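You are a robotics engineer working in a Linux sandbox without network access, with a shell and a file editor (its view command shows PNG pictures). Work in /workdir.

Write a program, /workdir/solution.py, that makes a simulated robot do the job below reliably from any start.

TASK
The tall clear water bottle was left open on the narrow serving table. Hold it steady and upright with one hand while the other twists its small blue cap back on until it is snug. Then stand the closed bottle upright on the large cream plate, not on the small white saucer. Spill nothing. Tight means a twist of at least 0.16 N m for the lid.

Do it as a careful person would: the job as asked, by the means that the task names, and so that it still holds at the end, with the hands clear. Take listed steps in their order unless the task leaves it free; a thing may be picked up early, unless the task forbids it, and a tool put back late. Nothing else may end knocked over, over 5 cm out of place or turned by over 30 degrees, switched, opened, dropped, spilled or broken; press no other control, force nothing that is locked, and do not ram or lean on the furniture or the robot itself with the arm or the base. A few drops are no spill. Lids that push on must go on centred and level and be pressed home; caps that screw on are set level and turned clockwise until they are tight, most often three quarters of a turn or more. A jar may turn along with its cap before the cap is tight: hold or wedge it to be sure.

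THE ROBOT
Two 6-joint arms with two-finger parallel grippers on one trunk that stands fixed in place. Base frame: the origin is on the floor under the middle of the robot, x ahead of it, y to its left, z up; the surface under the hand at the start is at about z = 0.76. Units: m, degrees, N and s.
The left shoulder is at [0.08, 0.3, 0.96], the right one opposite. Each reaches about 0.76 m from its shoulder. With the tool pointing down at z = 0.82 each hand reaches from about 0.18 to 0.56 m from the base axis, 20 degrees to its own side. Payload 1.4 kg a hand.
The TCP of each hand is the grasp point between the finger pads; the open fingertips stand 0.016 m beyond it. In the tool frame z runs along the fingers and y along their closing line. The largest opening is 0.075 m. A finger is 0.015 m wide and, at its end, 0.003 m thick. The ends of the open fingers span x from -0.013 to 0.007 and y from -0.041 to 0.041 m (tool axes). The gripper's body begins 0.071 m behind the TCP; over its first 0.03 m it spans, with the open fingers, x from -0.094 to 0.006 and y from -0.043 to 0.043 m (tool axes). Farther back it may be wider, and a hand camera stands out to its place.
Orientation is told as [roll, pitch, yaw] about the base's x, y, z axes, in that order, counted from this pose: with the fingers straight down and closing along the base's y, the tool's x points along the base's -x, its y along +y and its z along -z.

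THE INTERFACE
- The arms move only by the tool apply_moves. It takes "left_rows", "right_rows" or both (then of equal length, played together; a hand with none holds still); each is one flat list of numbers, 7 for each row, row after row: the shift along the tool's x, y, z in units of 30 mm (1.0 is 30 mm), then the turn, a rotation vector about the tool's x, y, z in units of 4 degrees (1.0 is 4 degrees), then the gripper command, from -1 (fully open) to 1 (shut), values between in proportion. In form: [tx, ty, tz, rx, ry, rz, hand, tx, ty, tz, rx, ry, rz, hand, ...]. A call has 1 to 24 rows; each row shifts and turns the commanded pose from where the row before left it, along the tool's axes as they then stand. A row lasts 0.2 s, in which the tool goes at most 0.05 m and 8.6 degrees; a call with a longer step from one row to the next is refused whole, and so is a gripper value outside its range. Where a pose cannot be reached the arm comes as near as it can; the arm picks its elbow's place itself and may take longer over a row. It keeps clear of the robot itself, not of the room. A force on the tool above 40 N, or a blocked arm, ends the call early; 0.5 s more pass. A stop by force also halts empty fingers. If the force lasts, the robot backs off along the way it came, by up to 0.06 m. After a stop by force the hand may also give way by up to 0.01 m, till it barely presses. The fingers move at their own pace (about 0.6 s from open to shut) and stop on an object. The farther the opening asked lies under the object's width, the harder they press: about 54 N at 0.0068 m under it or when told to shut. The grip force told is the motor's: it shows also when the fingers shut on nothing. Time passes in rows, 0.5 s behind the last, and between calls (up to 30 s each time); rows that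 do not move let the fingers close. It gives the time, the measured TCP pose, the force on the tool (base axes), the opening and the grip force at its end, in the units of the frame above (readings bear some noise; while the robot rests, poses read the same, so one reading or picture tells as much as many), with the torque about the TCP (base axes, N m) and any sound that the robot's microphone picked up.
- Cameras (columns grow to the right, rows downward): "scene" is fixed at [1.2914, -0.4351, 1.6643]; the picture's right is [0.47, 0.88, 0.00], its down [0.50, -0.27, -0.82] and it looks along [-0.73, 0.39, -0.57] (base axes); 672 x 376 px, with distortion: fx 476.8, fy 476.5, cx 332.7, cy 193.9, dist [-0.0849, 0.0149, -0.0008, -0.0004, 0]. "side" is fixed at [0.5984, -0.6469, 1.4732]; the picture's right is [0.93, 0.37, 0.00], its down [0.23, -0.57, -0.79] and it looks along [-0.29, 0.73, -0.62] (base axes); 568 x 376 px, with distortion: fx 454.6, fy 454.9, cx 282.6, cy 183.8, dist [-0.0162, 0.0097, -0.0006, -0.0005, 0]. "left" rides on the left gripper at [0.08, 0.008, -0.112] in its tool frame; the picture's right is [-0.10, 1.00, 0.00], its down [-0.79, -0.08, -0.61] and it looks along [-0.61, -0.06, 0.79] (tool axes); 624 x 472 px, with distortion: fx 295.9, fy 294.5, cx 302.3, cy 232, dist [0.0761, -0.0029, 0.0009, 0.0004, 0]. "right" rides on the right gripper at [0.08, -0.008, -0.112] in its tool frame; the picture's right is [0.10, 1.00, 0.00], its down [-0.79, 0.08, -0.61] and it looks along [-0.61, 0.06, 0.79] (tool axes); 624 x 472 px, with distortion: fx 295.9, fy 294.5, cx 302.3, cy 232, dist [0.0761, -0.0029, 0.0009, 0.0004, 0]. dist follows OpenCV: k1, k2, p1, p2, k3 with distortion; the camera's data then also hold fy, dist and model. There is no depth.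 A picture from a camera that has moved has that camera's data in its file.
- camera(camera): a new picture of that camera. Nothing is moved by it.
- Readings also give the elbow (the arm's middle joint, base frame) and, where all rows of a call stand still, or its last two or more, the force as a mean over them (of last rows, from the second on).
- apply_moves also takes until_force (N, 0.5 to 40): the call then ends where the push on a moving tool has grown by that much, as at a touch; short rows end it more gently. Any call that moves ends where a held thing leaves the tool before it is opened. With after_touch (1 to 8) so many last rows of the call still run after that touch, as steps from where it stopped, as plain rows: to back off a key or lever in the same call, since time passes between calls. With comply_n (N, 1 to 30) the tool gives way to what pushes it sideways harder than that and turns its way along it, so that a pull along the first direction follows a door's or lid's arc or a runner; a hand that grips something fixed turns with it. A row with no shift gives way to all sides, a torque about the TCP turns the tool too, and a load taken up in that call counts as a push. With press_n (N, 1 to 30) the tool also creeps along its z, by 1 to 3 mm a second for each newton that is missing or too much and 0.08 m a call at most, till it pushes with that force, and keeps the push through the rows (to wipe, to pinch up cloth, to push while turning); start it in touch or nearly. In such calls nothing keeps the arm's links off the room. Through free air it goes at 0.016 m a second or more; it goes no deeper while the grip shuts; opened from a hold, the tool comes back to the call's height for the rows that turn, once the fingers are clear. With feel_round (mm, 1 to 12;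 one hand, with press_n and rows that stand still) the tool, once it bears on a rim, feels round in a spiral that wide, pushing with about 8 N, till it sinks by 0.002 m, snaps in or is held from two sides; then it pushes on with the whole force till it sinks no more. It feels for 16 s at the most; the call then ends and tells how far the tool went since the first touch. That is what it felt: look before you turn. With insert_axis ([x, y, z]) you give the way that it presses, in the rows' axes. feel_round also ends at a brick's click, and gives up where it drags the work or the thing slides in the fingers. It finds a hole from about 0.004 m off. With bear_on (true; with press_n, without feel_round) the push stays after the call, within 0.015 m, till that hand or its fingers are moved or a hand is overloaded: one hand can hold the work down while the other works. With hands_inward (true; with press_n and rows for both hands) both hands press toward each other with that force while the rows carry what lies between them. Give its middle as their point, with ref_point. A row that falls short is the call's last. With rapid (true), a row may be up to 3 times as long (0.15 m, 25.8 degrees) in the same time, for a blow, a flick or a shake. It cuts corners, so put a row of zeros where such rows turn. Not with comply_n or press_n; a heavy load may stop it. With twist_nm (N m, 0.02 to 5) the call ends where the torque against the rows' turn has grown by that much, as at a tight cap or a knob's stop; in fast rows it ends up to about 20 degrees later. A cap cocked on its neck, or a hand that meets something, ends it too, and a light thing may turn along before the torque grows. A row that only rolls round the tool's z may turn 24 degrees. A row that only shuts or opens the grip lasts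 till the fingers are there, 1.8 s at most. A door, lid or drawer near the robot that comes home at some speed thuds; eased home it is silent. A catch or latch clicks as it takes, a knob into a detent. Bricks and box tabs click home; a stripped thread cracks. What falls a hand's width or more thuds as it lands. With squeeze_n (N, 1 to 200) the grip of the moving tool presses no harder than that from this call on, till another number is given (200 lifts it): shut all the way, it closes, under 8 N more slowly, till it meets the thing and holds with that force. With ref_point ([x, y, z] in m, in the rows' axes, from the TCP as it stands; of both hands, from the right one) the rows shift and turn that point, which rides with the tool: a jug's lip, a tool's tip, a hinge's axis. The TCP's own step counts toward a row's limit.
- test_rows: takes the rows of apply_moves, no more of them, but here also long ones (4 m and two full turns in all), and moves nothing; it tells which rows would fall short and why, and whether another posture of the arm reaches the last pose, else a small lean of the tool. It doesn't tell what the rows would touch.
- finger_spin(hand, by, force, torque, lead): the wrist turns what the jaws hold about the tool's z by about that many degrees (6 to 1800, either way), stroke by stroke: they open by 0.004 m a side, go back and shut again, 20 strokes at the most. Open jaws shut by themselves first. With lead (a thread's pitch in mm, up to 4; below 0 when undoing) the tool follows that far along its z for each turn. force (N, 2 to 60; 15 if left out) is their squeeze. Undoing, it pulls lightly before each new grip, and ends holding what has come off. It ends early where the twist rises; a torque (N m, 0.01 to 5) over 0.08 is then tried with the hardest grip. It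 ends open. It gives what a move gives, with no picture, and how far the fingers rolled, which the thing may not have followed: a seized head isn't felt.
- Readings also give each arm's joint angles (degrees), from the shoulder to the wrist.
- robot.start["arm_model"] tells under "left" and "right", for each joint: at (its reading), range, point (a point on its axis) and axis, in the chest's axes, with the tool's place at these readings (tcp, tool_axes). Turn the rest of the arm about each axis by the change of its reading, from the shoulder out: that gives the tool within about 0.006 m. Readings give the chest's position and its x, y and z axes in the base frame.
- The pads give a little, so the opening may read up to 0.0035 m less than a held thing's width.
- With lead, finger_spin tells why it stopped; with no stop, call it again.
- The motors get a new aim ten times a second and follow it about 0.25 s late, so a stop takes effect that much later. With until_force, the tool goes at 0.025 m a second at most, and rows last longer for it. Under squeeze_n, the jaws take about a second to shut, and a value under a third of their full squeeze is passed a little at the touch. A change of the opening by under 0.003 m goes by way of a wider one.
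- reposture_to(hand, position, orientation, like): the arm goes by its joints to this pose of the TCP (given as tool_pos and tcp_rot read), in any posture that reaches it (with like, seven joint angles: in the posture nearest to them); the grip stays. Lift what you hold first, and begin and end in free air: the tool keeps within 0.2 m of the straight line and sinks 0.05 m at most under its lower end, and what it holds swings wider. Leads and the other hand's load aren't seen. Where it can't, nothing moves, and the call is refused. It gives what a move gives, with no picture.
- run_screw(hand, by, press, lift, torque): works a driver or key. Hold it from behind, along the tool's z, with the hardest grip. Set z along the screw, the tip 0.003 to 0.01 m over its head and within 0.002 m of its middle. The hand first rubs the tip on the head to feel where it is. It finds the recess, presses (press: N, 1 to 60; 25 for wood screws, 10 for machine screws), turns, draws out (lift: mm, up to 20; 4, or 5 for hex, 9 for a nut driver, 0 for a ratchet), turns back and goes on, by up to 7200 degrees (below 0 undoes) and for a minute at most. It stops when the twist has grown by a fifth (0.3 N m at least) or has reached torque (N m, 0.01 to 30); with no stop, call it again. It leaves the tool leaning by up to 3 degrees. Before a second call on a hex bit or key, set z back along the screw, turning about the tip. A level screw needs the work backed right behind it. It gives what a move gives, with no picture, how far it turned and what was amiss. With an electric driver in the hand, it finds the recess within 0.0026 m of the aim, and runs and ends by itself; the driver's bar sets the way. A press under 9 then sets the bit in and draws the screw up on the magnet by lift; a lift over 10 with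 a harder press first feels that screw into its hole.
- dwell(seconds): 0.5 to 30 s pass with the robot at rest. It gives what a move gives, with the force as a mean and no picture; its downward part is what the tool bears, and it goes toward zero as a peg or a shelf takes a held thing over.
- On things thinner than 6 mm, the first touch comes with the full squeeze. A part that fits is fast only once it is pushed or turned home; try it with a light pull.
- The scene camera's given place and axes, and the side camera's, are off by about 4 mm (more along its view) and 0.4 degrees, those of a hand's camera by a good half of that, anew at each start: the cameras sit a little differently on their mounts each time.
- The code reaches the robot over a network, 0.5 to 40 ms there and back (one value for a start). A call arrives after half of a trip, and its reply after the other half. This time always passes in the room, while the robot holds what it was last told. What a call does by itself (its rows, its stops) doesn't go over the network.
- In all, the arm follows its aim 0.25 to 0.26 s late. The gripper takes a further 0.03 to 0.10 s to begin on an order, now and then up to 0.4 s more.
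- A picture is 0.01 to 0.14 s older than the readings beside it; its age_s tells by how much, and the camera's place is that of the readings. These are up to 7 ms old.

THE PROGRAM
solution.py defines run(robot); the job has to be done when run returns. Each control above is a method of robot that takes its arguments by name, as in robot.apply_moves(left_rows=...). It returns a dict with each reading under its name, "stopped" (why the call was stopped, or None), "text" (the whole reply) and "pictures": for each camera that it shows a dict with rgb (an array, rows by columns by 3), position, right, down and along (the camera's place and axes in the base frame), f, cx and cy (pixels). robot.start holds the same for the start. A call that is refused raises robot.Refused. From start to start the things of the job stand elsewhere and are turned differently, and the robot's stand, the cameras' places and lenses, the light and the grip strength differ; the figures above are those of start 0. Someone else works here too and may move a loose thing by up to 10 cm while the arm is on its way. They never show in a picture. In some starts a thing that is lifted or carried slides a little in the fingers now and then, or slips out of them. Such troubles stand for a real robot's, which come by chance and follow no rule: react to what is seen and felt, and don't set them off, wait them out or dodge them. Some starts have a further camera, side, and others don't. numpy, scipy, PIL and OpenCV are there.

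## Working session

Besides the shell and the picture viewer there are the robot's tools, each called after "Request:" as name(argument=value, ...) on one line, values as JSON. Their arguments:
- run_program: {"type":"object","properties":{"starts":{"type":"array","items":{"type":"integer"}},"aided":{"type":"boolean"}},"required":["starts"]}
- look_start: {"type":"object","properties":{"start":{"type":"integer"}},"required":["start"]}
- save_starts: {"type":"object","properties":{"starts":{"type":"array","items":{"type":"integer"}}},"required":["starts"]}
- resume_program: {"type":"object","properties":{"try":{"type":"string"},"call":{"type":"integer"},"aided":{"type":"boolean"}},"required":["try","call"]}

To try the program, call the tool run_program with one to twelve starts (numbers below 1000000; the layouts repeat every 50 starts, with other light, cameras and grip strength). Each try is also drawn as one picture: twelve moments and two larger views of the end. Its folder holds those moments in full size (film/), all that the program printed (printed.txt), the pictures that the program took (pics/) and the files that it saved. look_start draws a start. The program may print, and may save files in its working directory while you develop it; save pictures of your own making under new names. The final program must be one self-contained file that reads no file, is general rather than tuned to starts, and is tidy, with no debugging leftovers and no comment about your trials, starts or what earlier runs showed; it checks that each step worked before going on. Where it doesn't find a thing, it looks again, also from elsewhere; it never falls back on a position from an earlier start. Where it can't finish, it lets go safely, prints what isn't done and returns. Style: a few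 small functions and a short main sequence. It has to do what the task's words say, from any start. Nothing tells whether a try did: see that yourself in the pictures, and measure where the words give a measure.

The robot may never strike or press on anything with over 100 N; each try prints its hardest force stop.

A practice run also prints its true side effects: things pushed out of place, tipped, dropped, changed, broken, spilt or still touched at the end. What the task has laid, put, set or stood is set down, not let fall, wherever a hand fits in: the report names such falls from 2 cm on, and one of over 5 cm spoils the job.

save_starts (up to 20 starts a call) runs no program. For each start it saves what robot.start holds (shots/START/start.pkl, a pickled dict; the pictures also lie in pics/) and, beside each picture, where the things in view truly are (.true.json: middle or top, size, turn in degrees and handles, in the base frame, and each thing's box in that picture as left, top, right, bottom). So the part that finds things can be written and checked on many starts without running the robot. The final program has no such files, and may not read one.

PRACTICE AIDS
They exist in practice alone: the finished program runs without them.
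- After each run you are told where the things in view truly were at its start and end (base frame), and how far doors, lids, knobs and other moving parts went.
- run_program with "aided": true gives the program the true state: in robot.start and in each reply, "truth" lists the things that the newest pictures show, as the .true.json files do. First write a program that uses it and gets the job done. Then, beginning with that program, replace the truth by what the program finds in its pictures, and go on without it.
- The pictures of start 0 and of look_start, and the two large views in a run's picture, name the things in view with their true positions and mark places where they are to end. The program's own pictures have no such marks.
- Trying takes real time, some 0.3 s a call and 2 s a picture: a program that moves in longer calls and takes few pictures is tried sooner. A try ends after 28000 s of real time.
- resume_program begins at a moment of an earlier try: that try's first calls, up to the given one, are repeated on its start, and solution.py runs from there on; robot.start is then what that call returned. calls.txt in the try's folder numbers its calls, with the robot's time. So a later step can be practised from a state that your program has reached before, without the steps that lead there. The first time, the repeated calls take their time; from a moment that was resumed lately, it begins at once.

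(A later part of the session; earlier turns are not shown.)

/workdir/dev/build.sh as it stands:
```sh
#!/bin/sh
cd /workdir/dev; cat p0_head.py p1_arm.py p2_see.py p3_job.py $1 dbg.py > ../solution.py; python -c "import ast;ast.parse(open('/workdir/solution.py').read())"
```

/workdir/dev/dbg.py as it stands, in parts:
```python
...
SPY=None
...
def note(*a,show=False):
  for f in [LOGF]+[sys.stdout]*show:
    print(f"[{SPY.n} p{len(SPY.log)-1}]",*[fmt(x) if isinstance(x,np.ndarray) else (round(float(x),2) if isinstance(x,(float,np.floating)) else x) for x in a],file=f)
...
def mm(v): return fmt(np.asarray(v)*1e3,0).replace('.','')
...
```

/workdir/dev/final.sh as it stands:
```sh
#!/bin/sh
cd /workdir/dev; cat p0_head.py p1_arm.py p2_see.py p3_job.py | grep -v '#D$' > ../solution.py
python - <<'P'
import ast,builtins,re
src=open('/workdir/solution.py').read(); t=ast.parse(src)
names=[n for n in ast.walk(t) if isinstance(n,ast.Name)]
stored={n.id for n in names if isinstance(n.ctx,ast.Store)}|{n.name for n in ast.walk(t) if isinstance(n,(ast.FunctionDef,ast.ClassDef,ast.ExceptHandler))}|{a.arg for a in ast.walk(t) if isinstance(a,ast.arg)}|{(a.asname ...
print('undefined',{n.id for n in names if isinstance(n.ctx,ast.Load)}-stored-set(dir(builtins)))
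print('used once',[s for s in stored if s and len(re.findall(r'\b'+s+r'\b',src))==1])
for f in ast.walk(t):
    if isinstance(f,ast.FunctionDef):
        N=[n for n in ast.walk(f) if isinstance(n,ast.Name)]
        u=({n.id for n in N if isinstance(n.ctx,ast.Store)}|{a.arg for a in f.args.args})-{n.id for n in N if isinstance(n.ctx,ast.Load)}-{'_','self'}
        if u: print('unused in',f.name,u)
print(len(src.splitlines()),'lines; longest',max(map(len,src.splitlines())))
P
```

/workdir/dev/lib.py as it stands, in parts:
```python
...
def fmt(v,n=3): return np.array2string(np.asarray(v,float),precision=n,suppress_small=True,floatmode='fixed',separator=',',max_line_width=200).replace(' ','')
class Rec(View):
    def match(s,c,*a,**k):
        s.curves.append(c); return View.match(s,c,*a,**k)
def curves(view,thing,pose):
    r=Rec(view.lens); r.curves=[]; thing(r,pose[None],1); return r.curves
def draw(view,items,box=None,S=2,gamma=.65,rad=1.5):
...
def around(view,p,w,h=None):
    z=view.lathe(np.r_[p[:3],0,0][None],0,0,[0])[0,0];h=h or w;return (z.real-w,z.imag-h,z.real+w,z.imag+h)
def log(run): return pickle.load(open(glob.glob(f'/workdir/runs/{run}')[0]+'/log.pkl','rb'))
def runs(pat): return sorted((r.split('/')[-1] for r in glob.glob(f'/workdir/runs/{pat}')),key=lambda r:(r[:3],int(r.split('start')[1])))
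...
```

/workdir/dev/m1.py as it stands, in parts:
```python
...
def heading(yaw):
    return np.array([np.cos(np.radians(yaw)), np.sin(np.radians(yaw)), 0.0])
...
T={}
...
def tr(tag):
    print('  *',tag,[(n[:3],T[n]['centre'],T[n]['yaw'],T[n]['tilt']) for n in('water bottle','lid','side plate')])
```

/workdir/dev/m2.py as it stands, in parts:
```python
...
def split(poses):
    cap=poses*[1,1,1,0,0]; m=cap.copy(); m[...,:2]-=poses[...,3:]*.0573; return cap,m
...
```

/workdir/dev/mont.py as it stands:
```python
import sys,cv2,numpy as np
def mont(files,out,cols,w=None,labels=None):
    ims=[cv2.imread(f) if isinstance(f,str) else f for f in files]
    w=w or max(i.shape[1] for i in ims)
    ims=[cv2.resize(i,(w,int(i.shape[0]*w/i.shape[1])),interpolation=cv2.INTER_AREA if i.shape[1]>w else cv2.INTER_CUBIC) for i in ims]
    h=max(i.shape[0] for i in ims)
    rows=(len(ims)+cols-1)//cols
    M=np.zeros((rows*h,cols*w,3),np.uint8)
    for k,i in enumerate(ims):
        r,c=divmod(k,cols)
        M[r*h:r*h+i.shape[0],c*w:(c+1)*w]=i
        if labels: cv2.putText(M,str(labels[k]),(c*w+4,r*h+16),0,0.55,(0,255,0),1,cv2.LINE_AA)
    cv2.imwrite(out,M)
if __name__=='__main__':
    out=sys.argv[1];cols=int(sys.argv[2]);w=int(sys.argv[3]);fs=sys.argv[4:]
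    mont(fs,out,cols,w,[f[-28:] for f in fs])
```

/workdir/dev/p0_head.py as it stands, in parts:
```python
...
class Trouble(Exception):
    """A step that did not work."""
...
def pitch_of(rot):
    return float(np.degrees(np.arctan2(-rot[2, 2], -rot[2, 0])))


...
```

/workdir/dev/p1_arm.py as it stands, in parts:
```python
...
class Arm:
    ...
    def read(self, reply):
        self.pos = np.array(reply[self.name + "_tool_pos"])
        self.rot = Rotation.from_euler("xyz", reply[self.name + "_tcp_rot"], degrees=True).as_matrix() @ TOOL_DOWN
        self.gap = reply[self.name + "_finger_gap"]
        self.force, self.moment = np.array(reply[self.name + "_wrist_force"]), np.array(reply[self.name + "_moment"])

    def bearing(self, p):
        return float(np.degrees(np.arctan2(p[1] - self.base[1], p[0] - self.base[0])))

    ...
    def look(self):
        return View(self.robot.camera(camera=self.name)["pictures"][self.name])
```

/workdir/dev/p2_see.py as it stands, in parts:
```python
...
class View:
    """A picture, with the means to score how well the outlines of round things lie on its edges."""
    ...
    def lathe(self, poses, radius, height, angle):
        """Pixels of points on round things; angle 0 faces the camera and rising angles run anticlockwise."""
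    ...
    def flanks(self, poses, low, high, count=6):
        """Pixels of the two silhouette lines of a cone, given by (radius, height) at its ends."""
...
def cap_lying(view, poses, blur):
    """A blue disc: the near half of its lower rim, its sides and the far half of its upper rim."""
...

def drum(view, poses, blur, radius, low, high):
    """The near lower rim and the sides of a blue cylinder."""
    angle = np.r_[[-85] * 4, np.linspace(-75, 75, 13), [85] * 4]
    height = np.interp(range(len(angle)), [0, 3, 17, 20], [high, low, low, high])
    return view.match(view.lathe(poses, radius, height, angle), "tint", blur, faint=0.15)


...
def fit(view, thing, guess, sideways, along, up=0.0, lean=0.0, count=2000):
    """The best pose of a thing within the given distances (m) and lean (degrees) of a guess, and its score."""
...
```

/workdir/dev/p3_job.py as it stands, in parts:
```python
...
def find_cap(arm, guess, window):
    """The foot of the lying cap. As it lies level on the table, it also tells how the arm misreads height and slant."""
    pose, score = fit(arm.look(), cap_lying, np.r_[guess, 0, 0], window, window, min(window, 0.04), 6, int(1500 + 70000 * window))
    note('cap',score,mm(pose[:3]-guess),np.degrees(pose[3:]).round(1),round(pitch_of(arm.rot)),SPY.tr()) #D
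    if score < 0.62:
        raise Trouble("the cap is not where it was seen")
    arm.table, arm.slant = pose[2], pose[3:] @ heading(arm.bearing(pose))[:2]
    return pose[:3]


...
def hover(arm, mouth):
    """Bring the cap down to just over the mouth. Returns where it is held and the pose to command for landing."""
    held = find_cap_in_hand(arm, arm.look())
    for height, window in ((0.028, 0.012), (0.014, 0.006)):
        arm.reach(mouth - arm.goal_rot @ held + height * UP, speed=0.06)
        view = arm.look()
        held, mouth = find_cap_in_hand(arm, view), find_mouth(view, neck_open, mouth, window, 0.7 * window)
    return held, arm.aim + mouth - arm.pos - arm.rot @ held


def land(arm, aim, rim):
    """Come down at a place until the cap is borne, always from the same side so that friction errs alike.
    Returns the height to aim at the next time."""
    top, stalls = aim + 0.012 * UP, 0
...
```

View /workdir/dev/o.png

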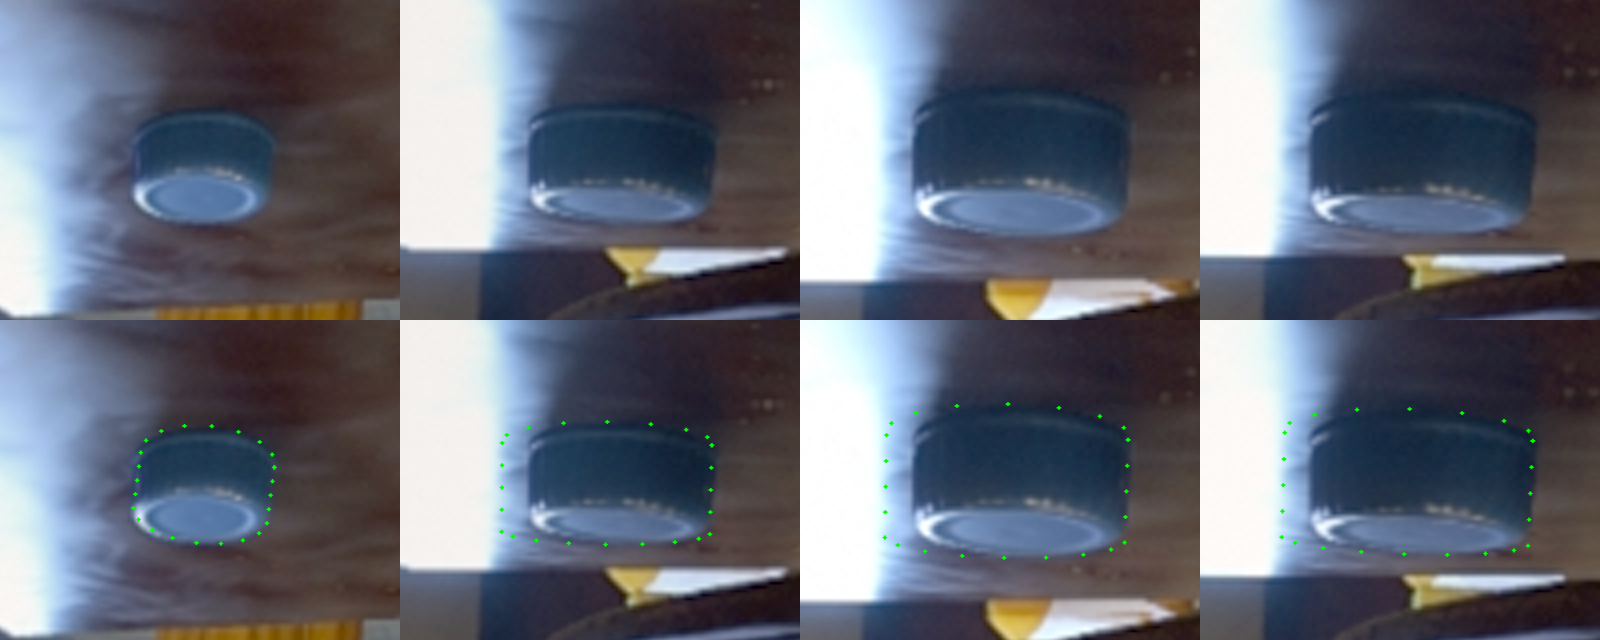

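```bash
cd /workdir/dev; cat > t128.py <<'E'
from lib import *
exec(compile("".join(l for l in open("/workdir/dev/p3_job.py") if not l.rstrip().endswith("#D")),"p3","exec"))
import json
from PIL import Image
from multiprocessing import Pool
AX=lambda d:np.array([d[k] for k in('right','down','along')])
ref=pickle.load(open('/tmp/seat.pkl','rb'))[-1]; M=AX(ref['pic'])@ref['rot']; off=ref['rot'].T@(np.array(ref['pic']['position'])-ref['pos'])
def tool(d):
    rot=Rotation.from_matrix(AX(d).T@M).as_matrix(); return np.array(d['position'])-rot@off,rot
def one(run):
    P=f'/workdir/runs/{run}/pics/'
    if os.path.exists(P):
        N=sorted(int(f.split('/')[-1].split('_')[0]) for f in glob.glob(P+'*_right.png'))[1:]
        J=[json.load(open(P+f'{n:03d}_right.json')) for n in N]
    else:
        L=[r for who,cam,r in log(run) if cam=='right']; N=[r['n'] for r in L]; J=[r['pictures']['right'] for r in L]
    seqs=[];cur=[]
    for n,d in zip(N,J):
        pos,rot=tool(d)
        if pos[2]<.92 and pitch_of(rot)>33:
            if 'rgb' not in d: d['rgb']=np.array(Image.open(P+f'{n:03d}_right.png').convert('RGB'))
            if cur and pos[2]>cur[-1]['pos'][2]+.03: seqs.append(cur);cur=[]
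            cur.append(dict(run=run,n=n,pic=d,pos=pos,rot=rot))
        elif cur: seqs.append(cur);cur=[]
    return [s for s in seqs if len(s)>=4][:3 if '11024' in run else 1]
if __name__=='__main__':
    F=[r for r in runs('*') if r[:3]>='054' and (os.path.exists(f'/workdir/runs/{r}/pics') or os.path.exists(f'/workdir/runs/{r}/log.pkl'))]
    with Pool(2) as p: R=sum(p.map(one,F),[])
    print(len(F),len(R),sum(map(len,R))); pickle.dump(R,open('/tmp/caps.pkl','wb'))
E
time python t128.py
cat > t129.py <<'E'
from lib import *
from multiprocessing import Pool
R=pickle.load(open('/tmp/caps.pkl','rb'))
def outline(view,poses):
    angle = np.interp(range(25), [0, 8, 12, 20, 24], [-90, 90, 90, 270, 270])
    height = np.interp(range(25), [0, 8, 12, 20, 24], [0, 0, 0.013, 0.013, 0])
    return view.lathe(poses, 0.0155, height, angle)
def v1(view,poses,blur): return 0.7*cap_lying(view,poses,blur)+0.3*view.match(outline(view,poses),'light',blur,signed=False)
def v2(view,poses,blur): return 0.8*cap_lying(view,poses,blur)+0.1*sum(view.match(l,'light',blur,signed=False,faint=.08) for l in view.flanks(poses,(.0155,.001),(.0155,.011),4))
def v3(view,poses,blur): return 0.6*cap_lying(view,poses,blur)+0.2*sum(view.match(l,'light',blur,signed=False,faint=.15) for l in view.flanks(poses,(.0155,.001),(.0155,.011),4))
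V=[cap_lying,v1,v2,v3]
def one(s):
    out=[];views=[View(r['pic']) for r in s]
    for f in V:
        guess=s[0]['pos']+.14*s[0]['rot'][:,2]; o=[]
        for k,v in enumerate(views):
            w=[.08,.04,.02][min(k,2)]
            pose,sc=fit(v,f if k else cap_lying,np.r_[guess,0,0],w,w,min(w,.04),6,int(1500+70000*w)) if k or f is cap_lying else (out[0][0][:5],out[0][0][5]); guess=pose[:3]
            o.append(np.r_[pose,sc,np.linalg.norm(pose[:3]-v.origin)])
        out.append(o)
    return np.array(out)
if __name__=='__main__':
    with Pool(2) as p: O=p.map(one,R)
    pickle.dump(O,open('/tmp/capsO.pkl','wb'))
    for i in range(1,len(V)):
        d=np.concatenate([(o[i,2:,6]-o[0,2:,6])*1e3 for o in O]); print(i,'dist diff',np.percentile(d,[0,1,5,50,95,99,100]).round(1),'score',np.percentile(np.concatenate([o[i,1:,5] for o in O]),[0,1,5,50]).round(2))
    print('old score',np.percentile(np.concatenate([o[0,1:,5] for o in O]),[0,1,5,50]).round(2))
    for s,o in zip(R,O):
        if np.abs(o[1:,1:,6]-o[0,1:,6]).max()>.004: print(s[0]['run'],s[0]['n'],round(pitch_of(s[-1]['rot'])),*[fmt((o[i,1:,6]-o[0,1:,6])*1e3,0) for i in range(1,len(V))])
E
time python t129.py
```

```text
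144 127 513
1 dist diff [-1.6 -0.8 -0.5  1.   2.5  4.6 18.3] score [0.59 0.63 0.66 0.9 ]
2 dist diff [-2.9 -2.1 -1.6  0.1  1.8  4.  19.9] score [0.66 0.67 0.71 0.88]
3 dist diff [-3.4 -2.7 -1.9  0.1  2.4 14.6 20.5] score [0.58 0.59 0.61 0.73]
old score [0.67 0.7  0.74 0.95]
083_start6088 49 74 [7.,1.,2.,1.] [2.,0.,1.,0.] [3.,-1.,1.,1.]
092_start8032 57 78 [4.,1.,1.] [2.,0.,0.] [6.,1.,1.]
094_start9003 98 74 [1.,2.,2.] [-0.,4.,2.] [1.,4.,1.]
094_start9023 50 66 [2.,1.,0.] [2.,1.,-0.] [7.,1.,0.]
094_start9032 60 78 [4.,2.,2.] [2.,1.,1.] [5.,2.,0.]
095_start9012 96 70 [3.,2.,1.] [2.,-0.,0.] [5.,-0.,0.]
096_start9019 49 78 [-3.,1.,1.] [-3.,1.,1.] [-4.,1.,2.]
096_start9026 108 74 [4.,1.,2.] [2.,2.,2.] [5.,3.,2.]
096_start9030 113 66 [4.,1.,0.] [-0.,1.,-1.] [1.,1.,-1.]
096_start9031 55 74 [5.,0.,1.] [3.,-1.,-0.] [6.,-1.,-0.]
097_start9035 54 74 [4.,2.,1.] [1.,-0.,0.] [2.,0.,0.]
097_start9036 51 70 [4.,2.,1.] [2.,1.,1.] [5.,2.,-2.]
097_start9041 152 74 [4.,1.,2.] [0.,1.,1.] [1.,0.,1.]
097_start9044 114 78 [2.,3.,1.] [1.,1.,-0.] [4.,0.,0.]
097_start9045 66 74 [4.,1.,2.] [0.,-1.,0.] [1.,-0.,1.]
098_start9041 61 74 [4.,1.,2.] [2.,1.,2.] [9.,1.,2.]
099_start9041 141 74 [4.,3.,1.] [-0.,2.,1.] [1.,2.,1.]
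100_start10012 102 74 [2.,2.,1.] [1.,1.,0.] [5.,1.,-1.]
100_start10016 112 74 [4.,1.,1.] [1.,1.,3.] [1.,-3.,1.]
100_start10026 114 74 [4.,1.,1.] [2.,1.,1.] [6.,1.,1.]
100_start10041 65 74 [5.,2.,1.] [6.,1.,1.] [9.,-0.,1.]
101_start10010 51 74 [5.,2.,2.] [-0.,0.,2.] [2.,1.,3.]
103_start11023 50 66 [3.,2.,1.] [3.,2.,1.] [5.,1.,1.]
103_start11024 53 42 [11.,4.,1.,1.] [10.,4.,-1.,-0.] [13.,7.,-1.,1.]
103_start11032 54 78 [3.,2.,2.] [0.,2.,0.] [5.,3.,3.]
103_start11041 90 78 [3.,2.,1.] [5.,2.,1.] [9.,-0.,1.]
104_start11025 140 74 [4.,2.,1.] [3.,1.,1.] [5.,1.,1.]
104_start11027 49 66 [4.,1.,1.] [3.,0.,-1.] [4.,0.,-0.]
104_start11031 54 74 [5.,1.,1.] [3.,0.,0.] [5.,1.,0.]
106_start11024 52 42 [18.,1.,5.,2.] [-0.,1.,0.,1.] [20.,12.,1.,-0.]
106_start11024 143 42 [0.,1.,1.] [-1.,1.,0.] [26.,20.,17.]
106_start11024 184 42 [0.,18.,13.,4.,-0.] [1.,20.,8.,2.,-0.] [25.,20.,12.,4.,-1.]
106_start11032 56 78 [5.,1.,1.] [3.,1.,0.] [6.,2.,0.]
real	0m6.644s
user	0m6.801s
sys	0m2.274s

real	1m52.803s
user	3m40.282s
sys	0m1.677s
```

```bash
cd /workdir/dev; cat > t130.py <<'E'
from lib import *
R=pickle.load(open('/tmp/caps.pkl','rb'));O=pickle.load(open('/tmp/capsO.pkl','rb'))
def cap_in_glare(view, poses, blur):
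    sides = view.flanks(poses, (0.0155, 0.001), (0.0155, 0.011), 4)
    return cap_lying(view, poses, blur) + sum(view.match(line, "light", blur, signed=False, faint=0.15) for line in sides) / 3
ims=[]
for s,o in zip(R,O):
    for k,(r,a) in enumerate(zip(s,o[0])):
        if a[5]<.8:
            v=View(r['pic']); pose,sc=fit(v,cap_in_glare,a[:5]*[1,1,1,0,0],.005,.02,.015,6,3000)
            d=(np.linalg.norm(pose[:3]-v.origin)-a[6])*1e3
            print(r['run'],k,round(pitch_of(r['rot'])),round(a[5],2),round(d,1),fmt(np.degrees(a[3:5]),1),fmt(np.degrees(pose[3:]),1))
            if abs(d)>1.5:
                im=draw(v,[(curves(v,cap_lying,a[:5]),(0,0,255)),(curves(v,cap_lying,pose),(0,255,0))],around(v,pose[:3]+[0,0,.006],50,45),S=3)
                im=cv2.resize(im,(300,270)); cv2.putText(im,f"{r['run'][9:]} {k} {d:.0f}",(5,15),0,.5,(0,255,255)); ims.append(im)
ims=ims[:24]; ims+= [ims[0]*0]*(-len(ims)%6)
cv2.imwrite('o.png',np.vstack([np.hstack(ims[i:i+6]) for i in range(0,len(ims),6)]))
E
python t130.py
```

```text
092_start8024 0 43 0.76 -3.3 [4.2,-2.3] [4.5,-1.1]
092_start8024 1 42 0.77 -2.7 [0.3,-1.0] [0.5,-0.9]
092_start8024 2 43 0.79 0.1 [3.9,-0.3] [2.8,1.0]
092_start8024 3 42 0.76 0.5 [1.7,0.1] [1.4,0.1]
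093_start8024 0 43 0.8 -0.6 [4.9,-3.2] [4.4,-0.9]
093_start8024 1 43 0.77 -2.9 [0.5,-0.9] [1.0,0.4]
093_start8024 2 42 0.78 -0.8 [2.7,-0.6] [2.6,0.4]
093_start8024 3 42 0.76 -0.7 [2.2,-0.6] [2.2,0.5]
094_start9024 0 42 0.78 0.7 [5.0,-3.0] [1.5,1.4]
094_start9024 1 42 0.73 -2.3 [0.7,-0.5] [1.2,-1.0]
094_start9024 2 42 0.75 -0.3 [3.9,-0.4] [3.9,0.3]
094_start9024 3 42 0.71 0.5 [3.0,-3.7] [1.5,0.6]
094_start9028 2 74 0.76 -1.5 [5.8,-5.0] [7.7,-5.4]
094_start9028 3 74 0.77 -0.2 [6.8,-6.7] [7.6,-6.4]
096_start9018 3 62 0.79 0.1 [1.9,-3.8] [2.6,-2.9]
098_start9018 3 62 0.78 -1.2 [0.6,-3.8] [2.6,-2.8]
100_start9048 1 61 0.78 0.3 [3.9,-4.7] [3.2,-6.5]
100_start9048 2 62 0.7 -0.5 [2.7,-3.3] [3.1,-3.4]
100_start9048 3 62 0.67 -1.1 [1.6,-2.9] [1.5,-2.9]
103_start11018 3 62 0.73 -2.1 [0.1,-5.0] [2.2,-2.9]
103_start11024 1 42 0.73 11.6 [3.7,5.4] [1.5,2.6]
103_start11024 2 42 0.75 7.6 [3.1,4.9] [3.2,1.5]
103_start11024 3 42 0.74 -0.8 [2.1,-0.6] [2.2,0.1]
103_start11024 4 42 0.73 -0.1 [1.9,0.5] [2.0,0.5]
104_start11028 2 74 0.79 -1.3 [6.8,-5.8] [7.8,-3.9]
104_start11028 3 74 0.77 -1.2 [5.6,-5.9] [7.1,-4.6]
106_start11024 0 43 0.79 -1.2 [4.9,-3.3] [6.8,-4.6]
106_start11024 1 43 0.71 19.2 [5.1,5.6] [1.9,1.4]
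106_start11024 2 42 0.73 12.6 [4.2,5.1] [3.1,1.3]
106_start11024 3 42 0.72 1.8 [1.5,3.2] [1.9,1.7]
106_start11024 4 42 0.74 0.4 [2.5,-0.6] [2.1,0.8]
106_start11024 1 42 0.71 26.9 [5.5,5.9] [2.7,0.9]
106_start11024 2 42 0.72 20.5 [5.6,6.0] [3.0,1.2]
106_start11024 3 42 0.7 17.6 [5.6,4.9] [2.5,1.6]
106_start11024 0 42 0.79 2.3 [5.7,-4.2] [7.7,-7.8]
106_start11024 1 42 0.72 24.9 [4.9,5.3] [1.4,1.8]
106_start11024 2 42 0.7 19.7 [5.6,5.0] [3.7,1.4]
106_start11024 3 42 0.7 12.3 [2.8,5.2] [1.5,0.8]
106_start11024 4 42 0.72 4.1 [1.3,4.0] [2.0,1.0]
106_start11024 5 42 0.73 -1.1 [1.9,-0.6] [2.6,0.2]
```

View /workdir/dev/o.png

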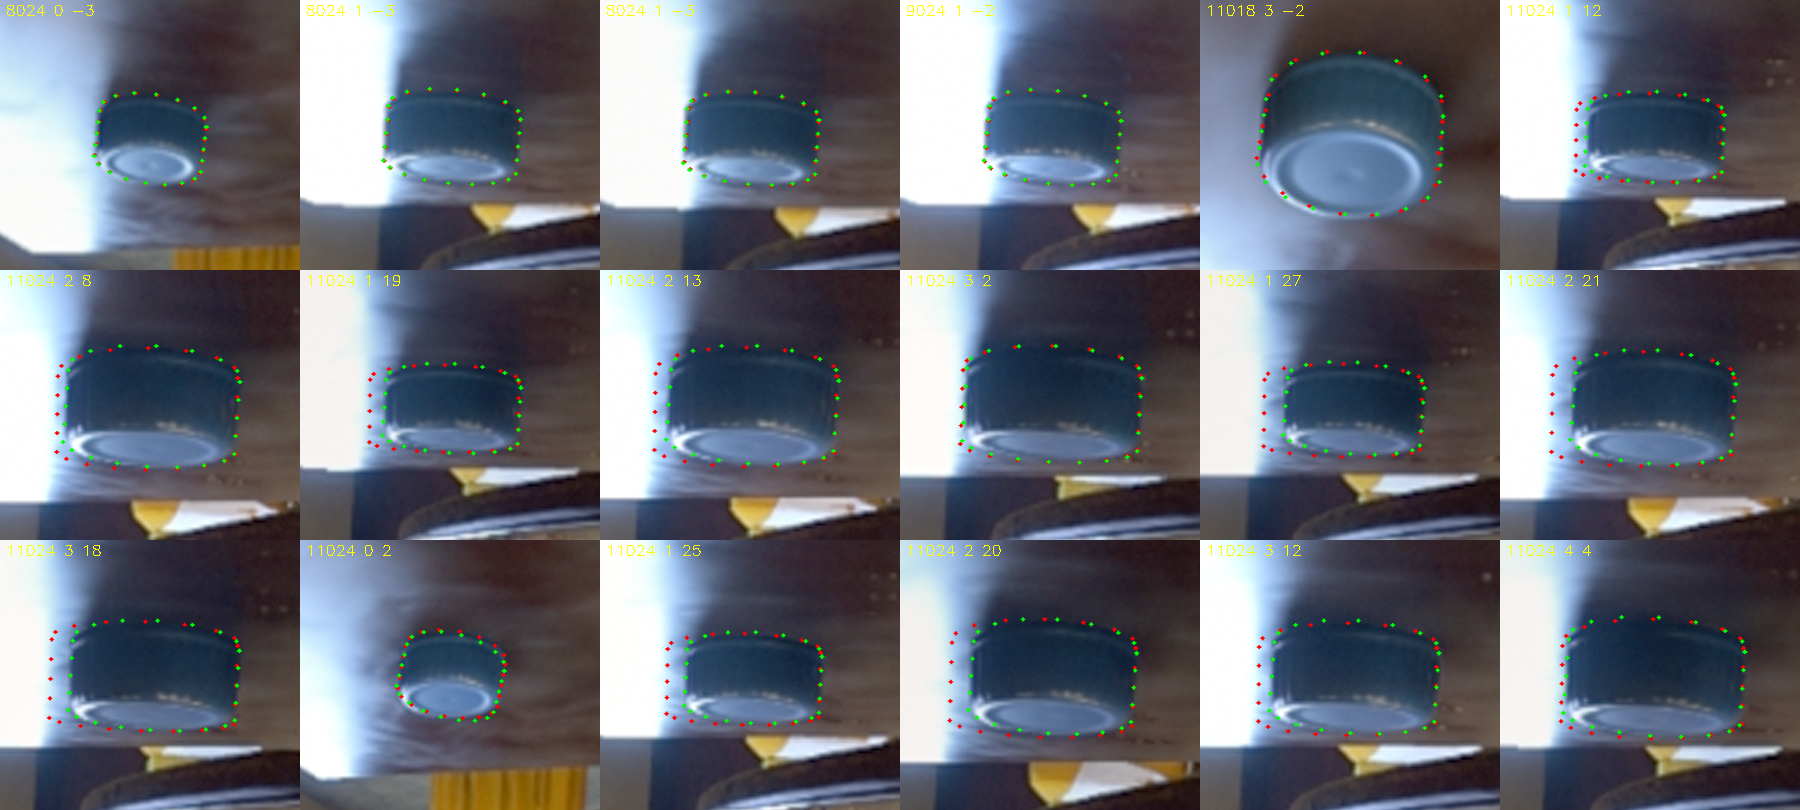

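```bash
cd /workdir/dev; python - <<'E'
s=open('p2_see.py').read()
s=s.replace('''def drum(''','''def cap_in_glare(view, poses, blur):
    """The same, where the table's sheen blurs the colours: the sides count by their brightness, too."""
    sides = view.flanks(poses, (0.0155, 0.001), (0.0155, 0.011), 4)
    return cap_lying(view, poses, blur) + sum(view.match(line, "light", blur, signed=False, faint=0.15) for line in sides) / 3


def drum(''')
open('p2_see.py','w').write(s)
s=open('p3_job.py').read()
s=s.replace('''    pose, score = fit(arm.look(), cap_lying, np.r_[guess, 0, 0], window, window, min(window, 0.04), 6, int(1500 + 70000 * window))
    note('cap',score,mm(pose[:3]-guess),np.degrees(pose[3:]).round(1),round(pitch_of(arm.rot)),SPY.tr()) #D
    if score < 0.62:
        raise Trouble("the cap is not where it was seen")
''','''    view = arm.look()
    pose, score = fit(view, cap_lying, np.r_[guess, 0, 0], window, window, min(window, 0.04), 6, int(1500 + 70000 * window))
    if score < 0.62:
        raise Trouble("the cap is not where it was seen")
    if score < 0.8:
        pose, _ = fit(view, cap_in_glare, np.r_[pose[:3], 0, 0], 0.005, 0.02, 0.015, 6, count=3000)
    note('cap',score,mm(pose[:3]-guess),np.degrees(pose[3:]).round(1),round(pitch_of(arm.rot)),SPY.tr()) #D
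''')
open('p3_job.py','w').write(s)
E
cat > x_short2.py <<'E'

_hover = hover
def hover(arm, mouth):
    held, aim = _hover(arm, mouth)
    return held, aim - 0.006 * heading(arm.bearing(aim))
E
./build.sh x_short2.py
```

```text
(no output)
```

Request:
run_program(starts=[11024,9024,9046,9013,463,11018], aided=true)

```text
start 11024: the program ran to its end; ended at 408 s after 470 calls; force stops 0; side effects: none; picture: runs/107_start11024/film.png
truly, at the start (base frame, m): water bottle middle [0.575, 0.04, 0.866], turned 93.0 degrees; side plate middle [0.364, 0.363, 0.77], turned 55.0 degrees; cloth napkin middle [0.724, 0.369, 0.768]; lid middle [0.669, -0.061, 0.766], turned -45.0 degrees; paper tissue middle [0.498, 0.655, 0.763]
truly, at the end (base frame, m): water bottle middle [0.363, 0.355, 0.873], turned 178.0 degrees; side plate middle [0.364, 0.363, 0.77], turned 55.0 degrees; lid middle [0.363, 0.355, 0.976], turned 150.0 degrees
[84 p21] SEATED after 0 drop -971.7 0.52 0.6 B[576,40,867]t0 C[576,41,973]t0y-32
The cap is tight after 266 degrees, with 0.44 N m at the wrist.
[428 p81] RESYNC right [-10,6,3]
Done: the closed bottle stands on the plate.

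start 9024: the program ran to its end; ended at 289 s after 290 calls; force stops 0; side effects: none; picture: runs/107_start9024/film.png
truly, at the start (base frame, m): water bottle middle [0.575, 0.04, 0.866], turned 93.0 degrees; side plate middle [0.364, 0.363, 0.77], turned 55.0 degrees; cloth napkin middle [0.724, 0.369, 0.768]; lid middle [0.669, -0.061, 0.766], turned -45.0 degrees; paper tissue middle [0.498, 0.655, 0.763]
truly, at the end (base frame, m): water bottle middle [0.365, 0.363, 0.873], turned 179.0 degrees; side plate middle [0.364, 0.363, 0.77], turned 55.0 degrees; lid middle [0.365, 0.363, 0.976], turned 152.0 degrees
[99 p26] SEATED after 2 drop 7.0 0.5 0.66 B[508,68,867]t0 C[508,68,973]t0y-27
The cap is tight after 269 degrees, with 0.42 N m at the wrist.
Done: the closed bottle stands on the plate.

start 9046: the program ran to its end; ended at 288 s after 280 calls; force stops 0; side effects: none; picture: runs/107_start9046/film.png
truly, at the start (base frame, m): water bottle middle [0.467, 0.014, 0.866], turned -110.0 degrees; side plate middle [0.124, 0.58, 0.77], turned -2.0 degrees; lid middle [0.617, 0.062, 0.766], turned -45.0 degrees; cloth napkin middle [0.759, 0.405, 0.768]; paper tissue middle [0.533, 0.69, 0.763]
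truly, at the end (base frame, m): water bottle middle [0.138, 0.572, 0.873], turned 44.0 degrees; side plate middle [0.124, 0.58, 0.77], turned -2.0 degrees; lid middle [0.138, 0.572, 0.976], turned -116.0 degrees
[46 p14] watch 0.6 8.6 0.0 true 1.5
[106 p29] SEATED after 1 drop 7.9 0.5 0.69 B[384,128,867]t1 C[386,129,973]t1y-27
The cap is tight after 268 degrees, with 0.66 N m at the wrist.
[230 p49] watch 0.68 9.4 1.0 true 1.5
Done: the closed bottle stands on the plate.

start 9013: the program ran to its end; ended at 318 s after 286 calls; force stops 0; side effects: none; picture: runs/107_start9013/film.png
truly, at the start (base frame, m): water bottle middle [0.29, 0.161, 0.866], turned 62.0 degrees; side plate middle [0.041, 0.595, 0.77], turned -178.0 degrees; lid middle [0.52, 0.088, 0.766], turned -45.0 degrees; cloth napkin middle [0.724, 0.369, 0.768]; paper tissue middle [0.498, 0.655, 0.763]
truly, at the end (base frame, m): water bottle middle [0.055, 0.591, 0.873], turned -118.0 degrees; side plate middle [0.041, 0.595, 0.77], turned -178.0 degrees; lid middle [0.055, 0.591, 0.976], turned -94.0 degrees
[137 p34] SEATED after 3 drop 6.6 0.61 0.73 B[386,154,867]t1 C[387,154,973]t1y-26
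The cap is tight after 272 degrees, with 0.68 N m at the wrist.
[232 p48] RESYNC right [-9,4,-1]
Done: the closed bottle stands on the plate.

start 463: the program ran to its end; ended at 328 s after 306 calls; force stops 0; side effects: none; picture: runs/107_start463/film.png
truly, at the start (base frame, m): water bottle middle [0.29, 0.161, 0.866], turned 62.0 degrees; side plate middle [0.041, 0.595, 0.77], turned -178.0 degrees; lid middle [0.52, 0.088, 0.766], turned -45.0 degrees; cloth napkin middle [0.724, 0.369, 0.768]; paper tissue middle [0.498, 0.655, 0.763]
truly, at the end (base frame, m): water bottle middle [0.045, 0.588, 0.873], turned -141.0 degrees; side plate middle [0.041, 0.595, 0.77], turned -178.0 degrees; lid middle [0.045, 0.588, 0.976], turned -115.0 degrees
[131 p32] SEATED after 0 drop -979.7 0.48 0.69 B[421,159,867]t1 C[422,158,973]t1y-29
The cap is tight after 276 degrees, with 0.51 N m at the wrist.
[224 p48] SLID 67 50.3 B[416,166,868]t3 C[412,169,971]t3y57
Trouble: the bottle slipped in the hand
Done: the closed bottle stands on the plate.

start 11018: the program ran to its end; ended at 265 s after 245 calls; force stops 0; side effects: none; picture: runs/107_start11018/film.png
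truly, at the start (base frame, m): water bottle middle [0.532, -0.336, 0.866], turned 174.0 degrees; side plate middle [0.576, 0.184, 0.77], turned 154.0 degrees; lid middle [0.48, -0.483, 0.766], turned -90.0 degrees
truly, at the end (base frame, m): water bottle middle [0.578, 0.181, 0.873], turned -132.0 degrees; side plate middle [0.576, 0.184, 0.77], turned 154.0 degrees; lid middle [0.578, 0.181, 0.976], turned 74.0 degrees
[125 p34] SEATED after 1 drop 6.2 0.8 0.81 B[510,-155,867]t0 C[510,-156,973]t0y-48
The cap is tight after 272 degrees, with 0.46 N m at the wrist.
Done: the closed bottle stands on the plate.
```

```bash
cd /workdir; grep -v aside runs/107_start11024/notes.txt | cut -c1-150 | head -100; cd dev; ./final.sh; cp ../solution.py final_v8.py; wc -l ../solution.py; grep -n "note(\|SPY\|#D\|truth" ../solution.py
```

```text
[20 p6] survey [-10,-12] [-3,-20] [-2,-5]
[25 p9] hover left [8,3,0] B[575,40,866]t0 C[669,-61,766]t0y-45
[27 p10] first 0.8 [9,17,-10] [0.300,-1.900] B[575,40,866]t0 C[669,-61,766]t0y-45
[30 p11] close 0.94 [5,-3,2] [-0.600,-0.600] B[575,40,866]t0 C[669,-61,766]t0y-45
[34 p12] close 0.87 [4,-1,2] [0.400,-1.200] B[575,40,866]t0 C[669,-61,766]t0y-45
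[40 p12] before B[575,40,866]t0 C[669,-61,766]t0y-45
[41 p12] grip 63.5 [580,42,841] B[575,40,866]t0 C[669,-61,766]t0y-45
[45 p13] cap 0.8 [9,19,-24] [7.500,-4.600] 42 B[575,40,866]t0 C[669,-61,766]t0y-45
[46 p13] cap hover 42
[47 p14] cap 0.73 [1,2,6] [3.100,1.600] 42 B[575,40,867]t0 C[669,-61,766]t0y-45
[52 p15] cap 0.77 [2,2,4] [3.100,0.100] 42 B[575,40,867]t0 C[669,-61,766]t0y-45
[57 p16] cap 0.74 [-0,0,0] [2.900,0.600] 42 B[575,40,867]t0 C[669,-61,766]t0y-45
[63 p16] cap low [1,-0,2] B[575,40,867]t0 C[669,-61,766]t0y-45
[64 p16] cap grip 42 30.5 1.7 0.1 -0.8 B[575,40,867]t0 C[669,-62,767]t0y-45
[68 p17] neck 0.73 [4.5,-2.9,1.9] [-1,-3,-11] B[575,40,866]t0 C[569,38,1007]t1y-33
[69 p18] in hand 0.79 [-1.8,-1.9,5.0] B[575,40,867]t0 C[569,38,1007]t1y-33
[74 p19] in hand 0.81 [-1.8,-2.2,4.4] B[575,40,867]t0 C[573,41,1002]t0y-32
[74 p19] neck_open 0.77 [2.1,-0.9,-0.1]
[78 p20] in hand 0.8 [-0.8,-1.6,4.4] B[575,40,867]t0 C[578,41,992]t0y-33
[78 p20] neck_open 0.75 [1.1,1.1,-0.4]
[84 p21] SEATED after 0 drop -971.7 0.52 0.6 B[576,40,867]t0 C[576,41,973]t0y-32
[84 p21] neck_capped 0.73 [2.0,1.7,-0.4]
[84 p21] ranges 42 [43.000,28.000] -28.25
[85 p21] stroke False 4.5 [0.15] 30.5 B[576,40,867]t0 C[576,40,973]t0y-37
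[90 p22] neck_capped 0.73 [-1.4,-0.8,1.2]
[95 p23] neck_capped 0.78 [1.9,2.1,-0.9]
[99 p24] neck_capped 0.77 [0.6,1.6,-0.8]
[104 p25] neck_capped 0.77 [-1.1,-0.7,0.7]
[105 p25] pinch 42 30.6 [1.4,0.4,-0.8] [0.0,0.5,-0.4] 0.0
[106 p25] stroke False 13.85 [0.11] 30.6 B[576,40,867]t1 C[577,40,973]t1y-50
[111 p26] neck_capped 0.74 [0.7,0.3,0.4]
[114 p27] neck_capped 0.8 [-1.2,-2.7,1.1]
[119 p28] neck_capped 0.8 [1.1,0.7,0.1]
[120 p28] pinch 42 30.5 [-0.7,-0.4,-1.2] [0.0,-0.2,0.6] 0.0
[121 p28] stroke False 14.14 [0.14] 30.5 B[576,40,867]t1 C[577,40,973]t1y-65
[126 p29] neck_capped 0.79 [-2.5,-3.3,2.3]
[131 p30] neck_capped 0.75 [3.7,4.4,-2.2]
[134 p31] neck_capped 0.76 [-1.5,0.8,0.4]
[139 p32] neck_capped 0.77 [0.3,1.4,-0.4]
[144 p32] pinch 42 30.3 [0.4,0.7,2.6] [-0.4,-0.3,0.3] 0.0
[145 p32] stroke False 14.27 [0.09] 30.3 B[576,40,867]t1 C[577,40,973]t1y-79
[150 p33] neck_capped 0.79 [-1.1,-5.3,-0.6]
[155 p34] neck_capped 0.77 [2.8,3.7,-3.0]
[159 p35] neck_capped 0.77 [-1.4,0.8,0.7]
[164 p36] neck_capped 0.79 [0.1,1.2,-0.1]
[169 p36] pinch 42 30.1 [0.6,-0.1,3.1] [-0.1,0.3,0.1] 0.0
[170 p36] stroke False 14.3 [0.13] 30.0 B[577,40,867]t1 C[578,40,973]t1y-93
[175 p37] neck_capped 0.8 [-2.6,-6.1,-1.0]
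[180 p38] neck_capped 0.78 [2.9,3.2,-2.6]
[184 p39] neck_capped 0.74 [-1.1,0.8,0.1]
[185 p39] pinch 42 30.7 [1.0,-1.1,0.0] [0.0,0.1,-0.1] 0.0
[186 p39] stroke False 13.95 [0.10] 30.4 B[577,41,867]t1 C[578,40,972]t1y-107
[191 p40] neck_capped 0.74 [0.8,-0.4,0.6]
[195 p41] neck_capped 0.79 [0.5,0.6,0.0]
[196 p41] pinch 42 30.2 [0.0,-0.4,0.8] [-0.1,0.4,-0.3] 0.0
[197 p41] stroke False 13.89 [0.18] 30.2 B[577,41,867]t1 C[579,41,972]t1y-121
[202 p42] neck_capped 0.74 [0.3,0.2,-0.5]
[206 p43] neck_capped 0.8 [-0.3,-0.6,0.5]
[207 p43] pinch 42 30.8 [-0.2,1.1,-1.4] [0.0,0.0,-0.5] 0.0
[208 p43] stroke False 13.97 [0.16] 30.8 B[577,41,867]t1 C[579,41,972]t1y-135
[213 p44] neck_capped 0.78 [-0.6,-1.9,2.4]
[218 p45] neck_capped 0.79 [1.1,0.9,-0.9]
[223 p46] neck_capped 0.76 [0.4,1.4,-0.1]
[224 p46] pinch 42 30.3 [0.6,-1.1,0.6] [0.3,1.2,-1.5] 0.0
[225 p46] stroke False 13.82 [0.14] 30.3 B[578,41,867]t1 C[580,40,972]t1y-149
[230 p47] neck_capped 0.76 [-0.2,-1.4,0.9]
[235 p48] neck_capped 0.79 [0.8,1.0,-0.4]
[239 p49] neck_capped 0.79 [-1.1,-0.4,0.8]
[240 p49] pinch 42 30.8 [1.2,0.7,-0.3] [0.2,1.1,-2.6] 0.0
[241 p49] stroke False 13.89 [0.13] 30.8 B[578,41,867]t1 C[580,40,972]t2y-163
[246 p50] neck_capped 0.81 [-1.7,-2.1,3.3]
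[251 p51] neck_capped 0.79 [1.0,-0.6,-0.1]
[256 p52] neck_capped 0.8 [-0.3,0.1,-0.0]
[257 p52] pinch 42 30.6 [0.3,-0.3,-0.2] [0.9,1.2,-2.7] 0.0
[258 p52] stroke False 13.9 [0.14] 30.6 B[578,41,867]t2 C[581,39,972]t2y-177
[263 p53] neck_capped 0.79 [-0.9,-1.6,3.0]
[268 p54] neck_capped 0.78 [0.2,-0.1,-0.0]
[273 p55] neck_capped 0.79 [-0.2,-0.1,0.4]
[274 p55] pinch 42 30.6 [-0.3,-0.3,1.3] [1.4,1.0,1.0] 0.0
[275 p55] stroke False 14.12 [0.07] 30.6 B[578,41,867]t2 C[581,40,972]t2y169
[280 p56] neck_capped 0.74 [-0.5,-0.2,-3.1]
[285 p57] neck_capped 0.82 [-0.8,-0.9,0.9]
[290 p58] neck_capped 0.81 [-0.1,0.1,0.0]
[291 p58] pinch 42 30.6 [-0.7,-0.1,0.9] [-0.1,-0.5,3.6] 0.0
[292 p58] stroke False 13.87 [0.15] 30.6 B[578,41,867]t2 C[581,39,972]t2y156
[297 p59] neck_capped 0.8 [-1.5,-1.7,-4.8]
[302 p60] neck_capped 0.78 [1.6,1.1,-0.1]
[307 p61] neck_capped 0.82 [0.7,1.0,-0.1]
[311 p62] neck_capped 0.81 [0.1,0.9,0.5]
[312 p62] pinch 42 30.5 [-0.1,-1.1,-1.3] [-0.3,0.3,-0.2] 0.0
[313 p62] stroke False 14.09 [0.15] 30.5 B[578,40,867]t2 C[581,39,972]t2y142
[318 p63] neck_capped 0.78 [-0.7,-2.0,2.3]
[321 p64] neck_capped 0.79 [1.0,1.3,-1.0]
[326 p65] neck_capped 0.76 [-0.0,2.1,-0.5]
[331 p66] neck_capped 0.77 [-0.1,2.0,0.1]
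[335 p66] pinch 42 30.3 [0.2,0.1,-0.0] [0.2,0.2,-0.9] 0.0
[336 p66] stroke False 13.92 [0.14] 30.3 B[578,41,867]t2 C[581,40,971]t2y128
[341 p67] neck_capped 0.79 [-0.6,-3.8,2.1]
[346 p68] neck_capped 0.8 [1.2,1.9,-0.8]
[351 p69] neck_capped 0.77 [-1.7,1.0,-0.2]
undefined set()
used once []
1096 lines; longest 131
1096 ../solution.py
```

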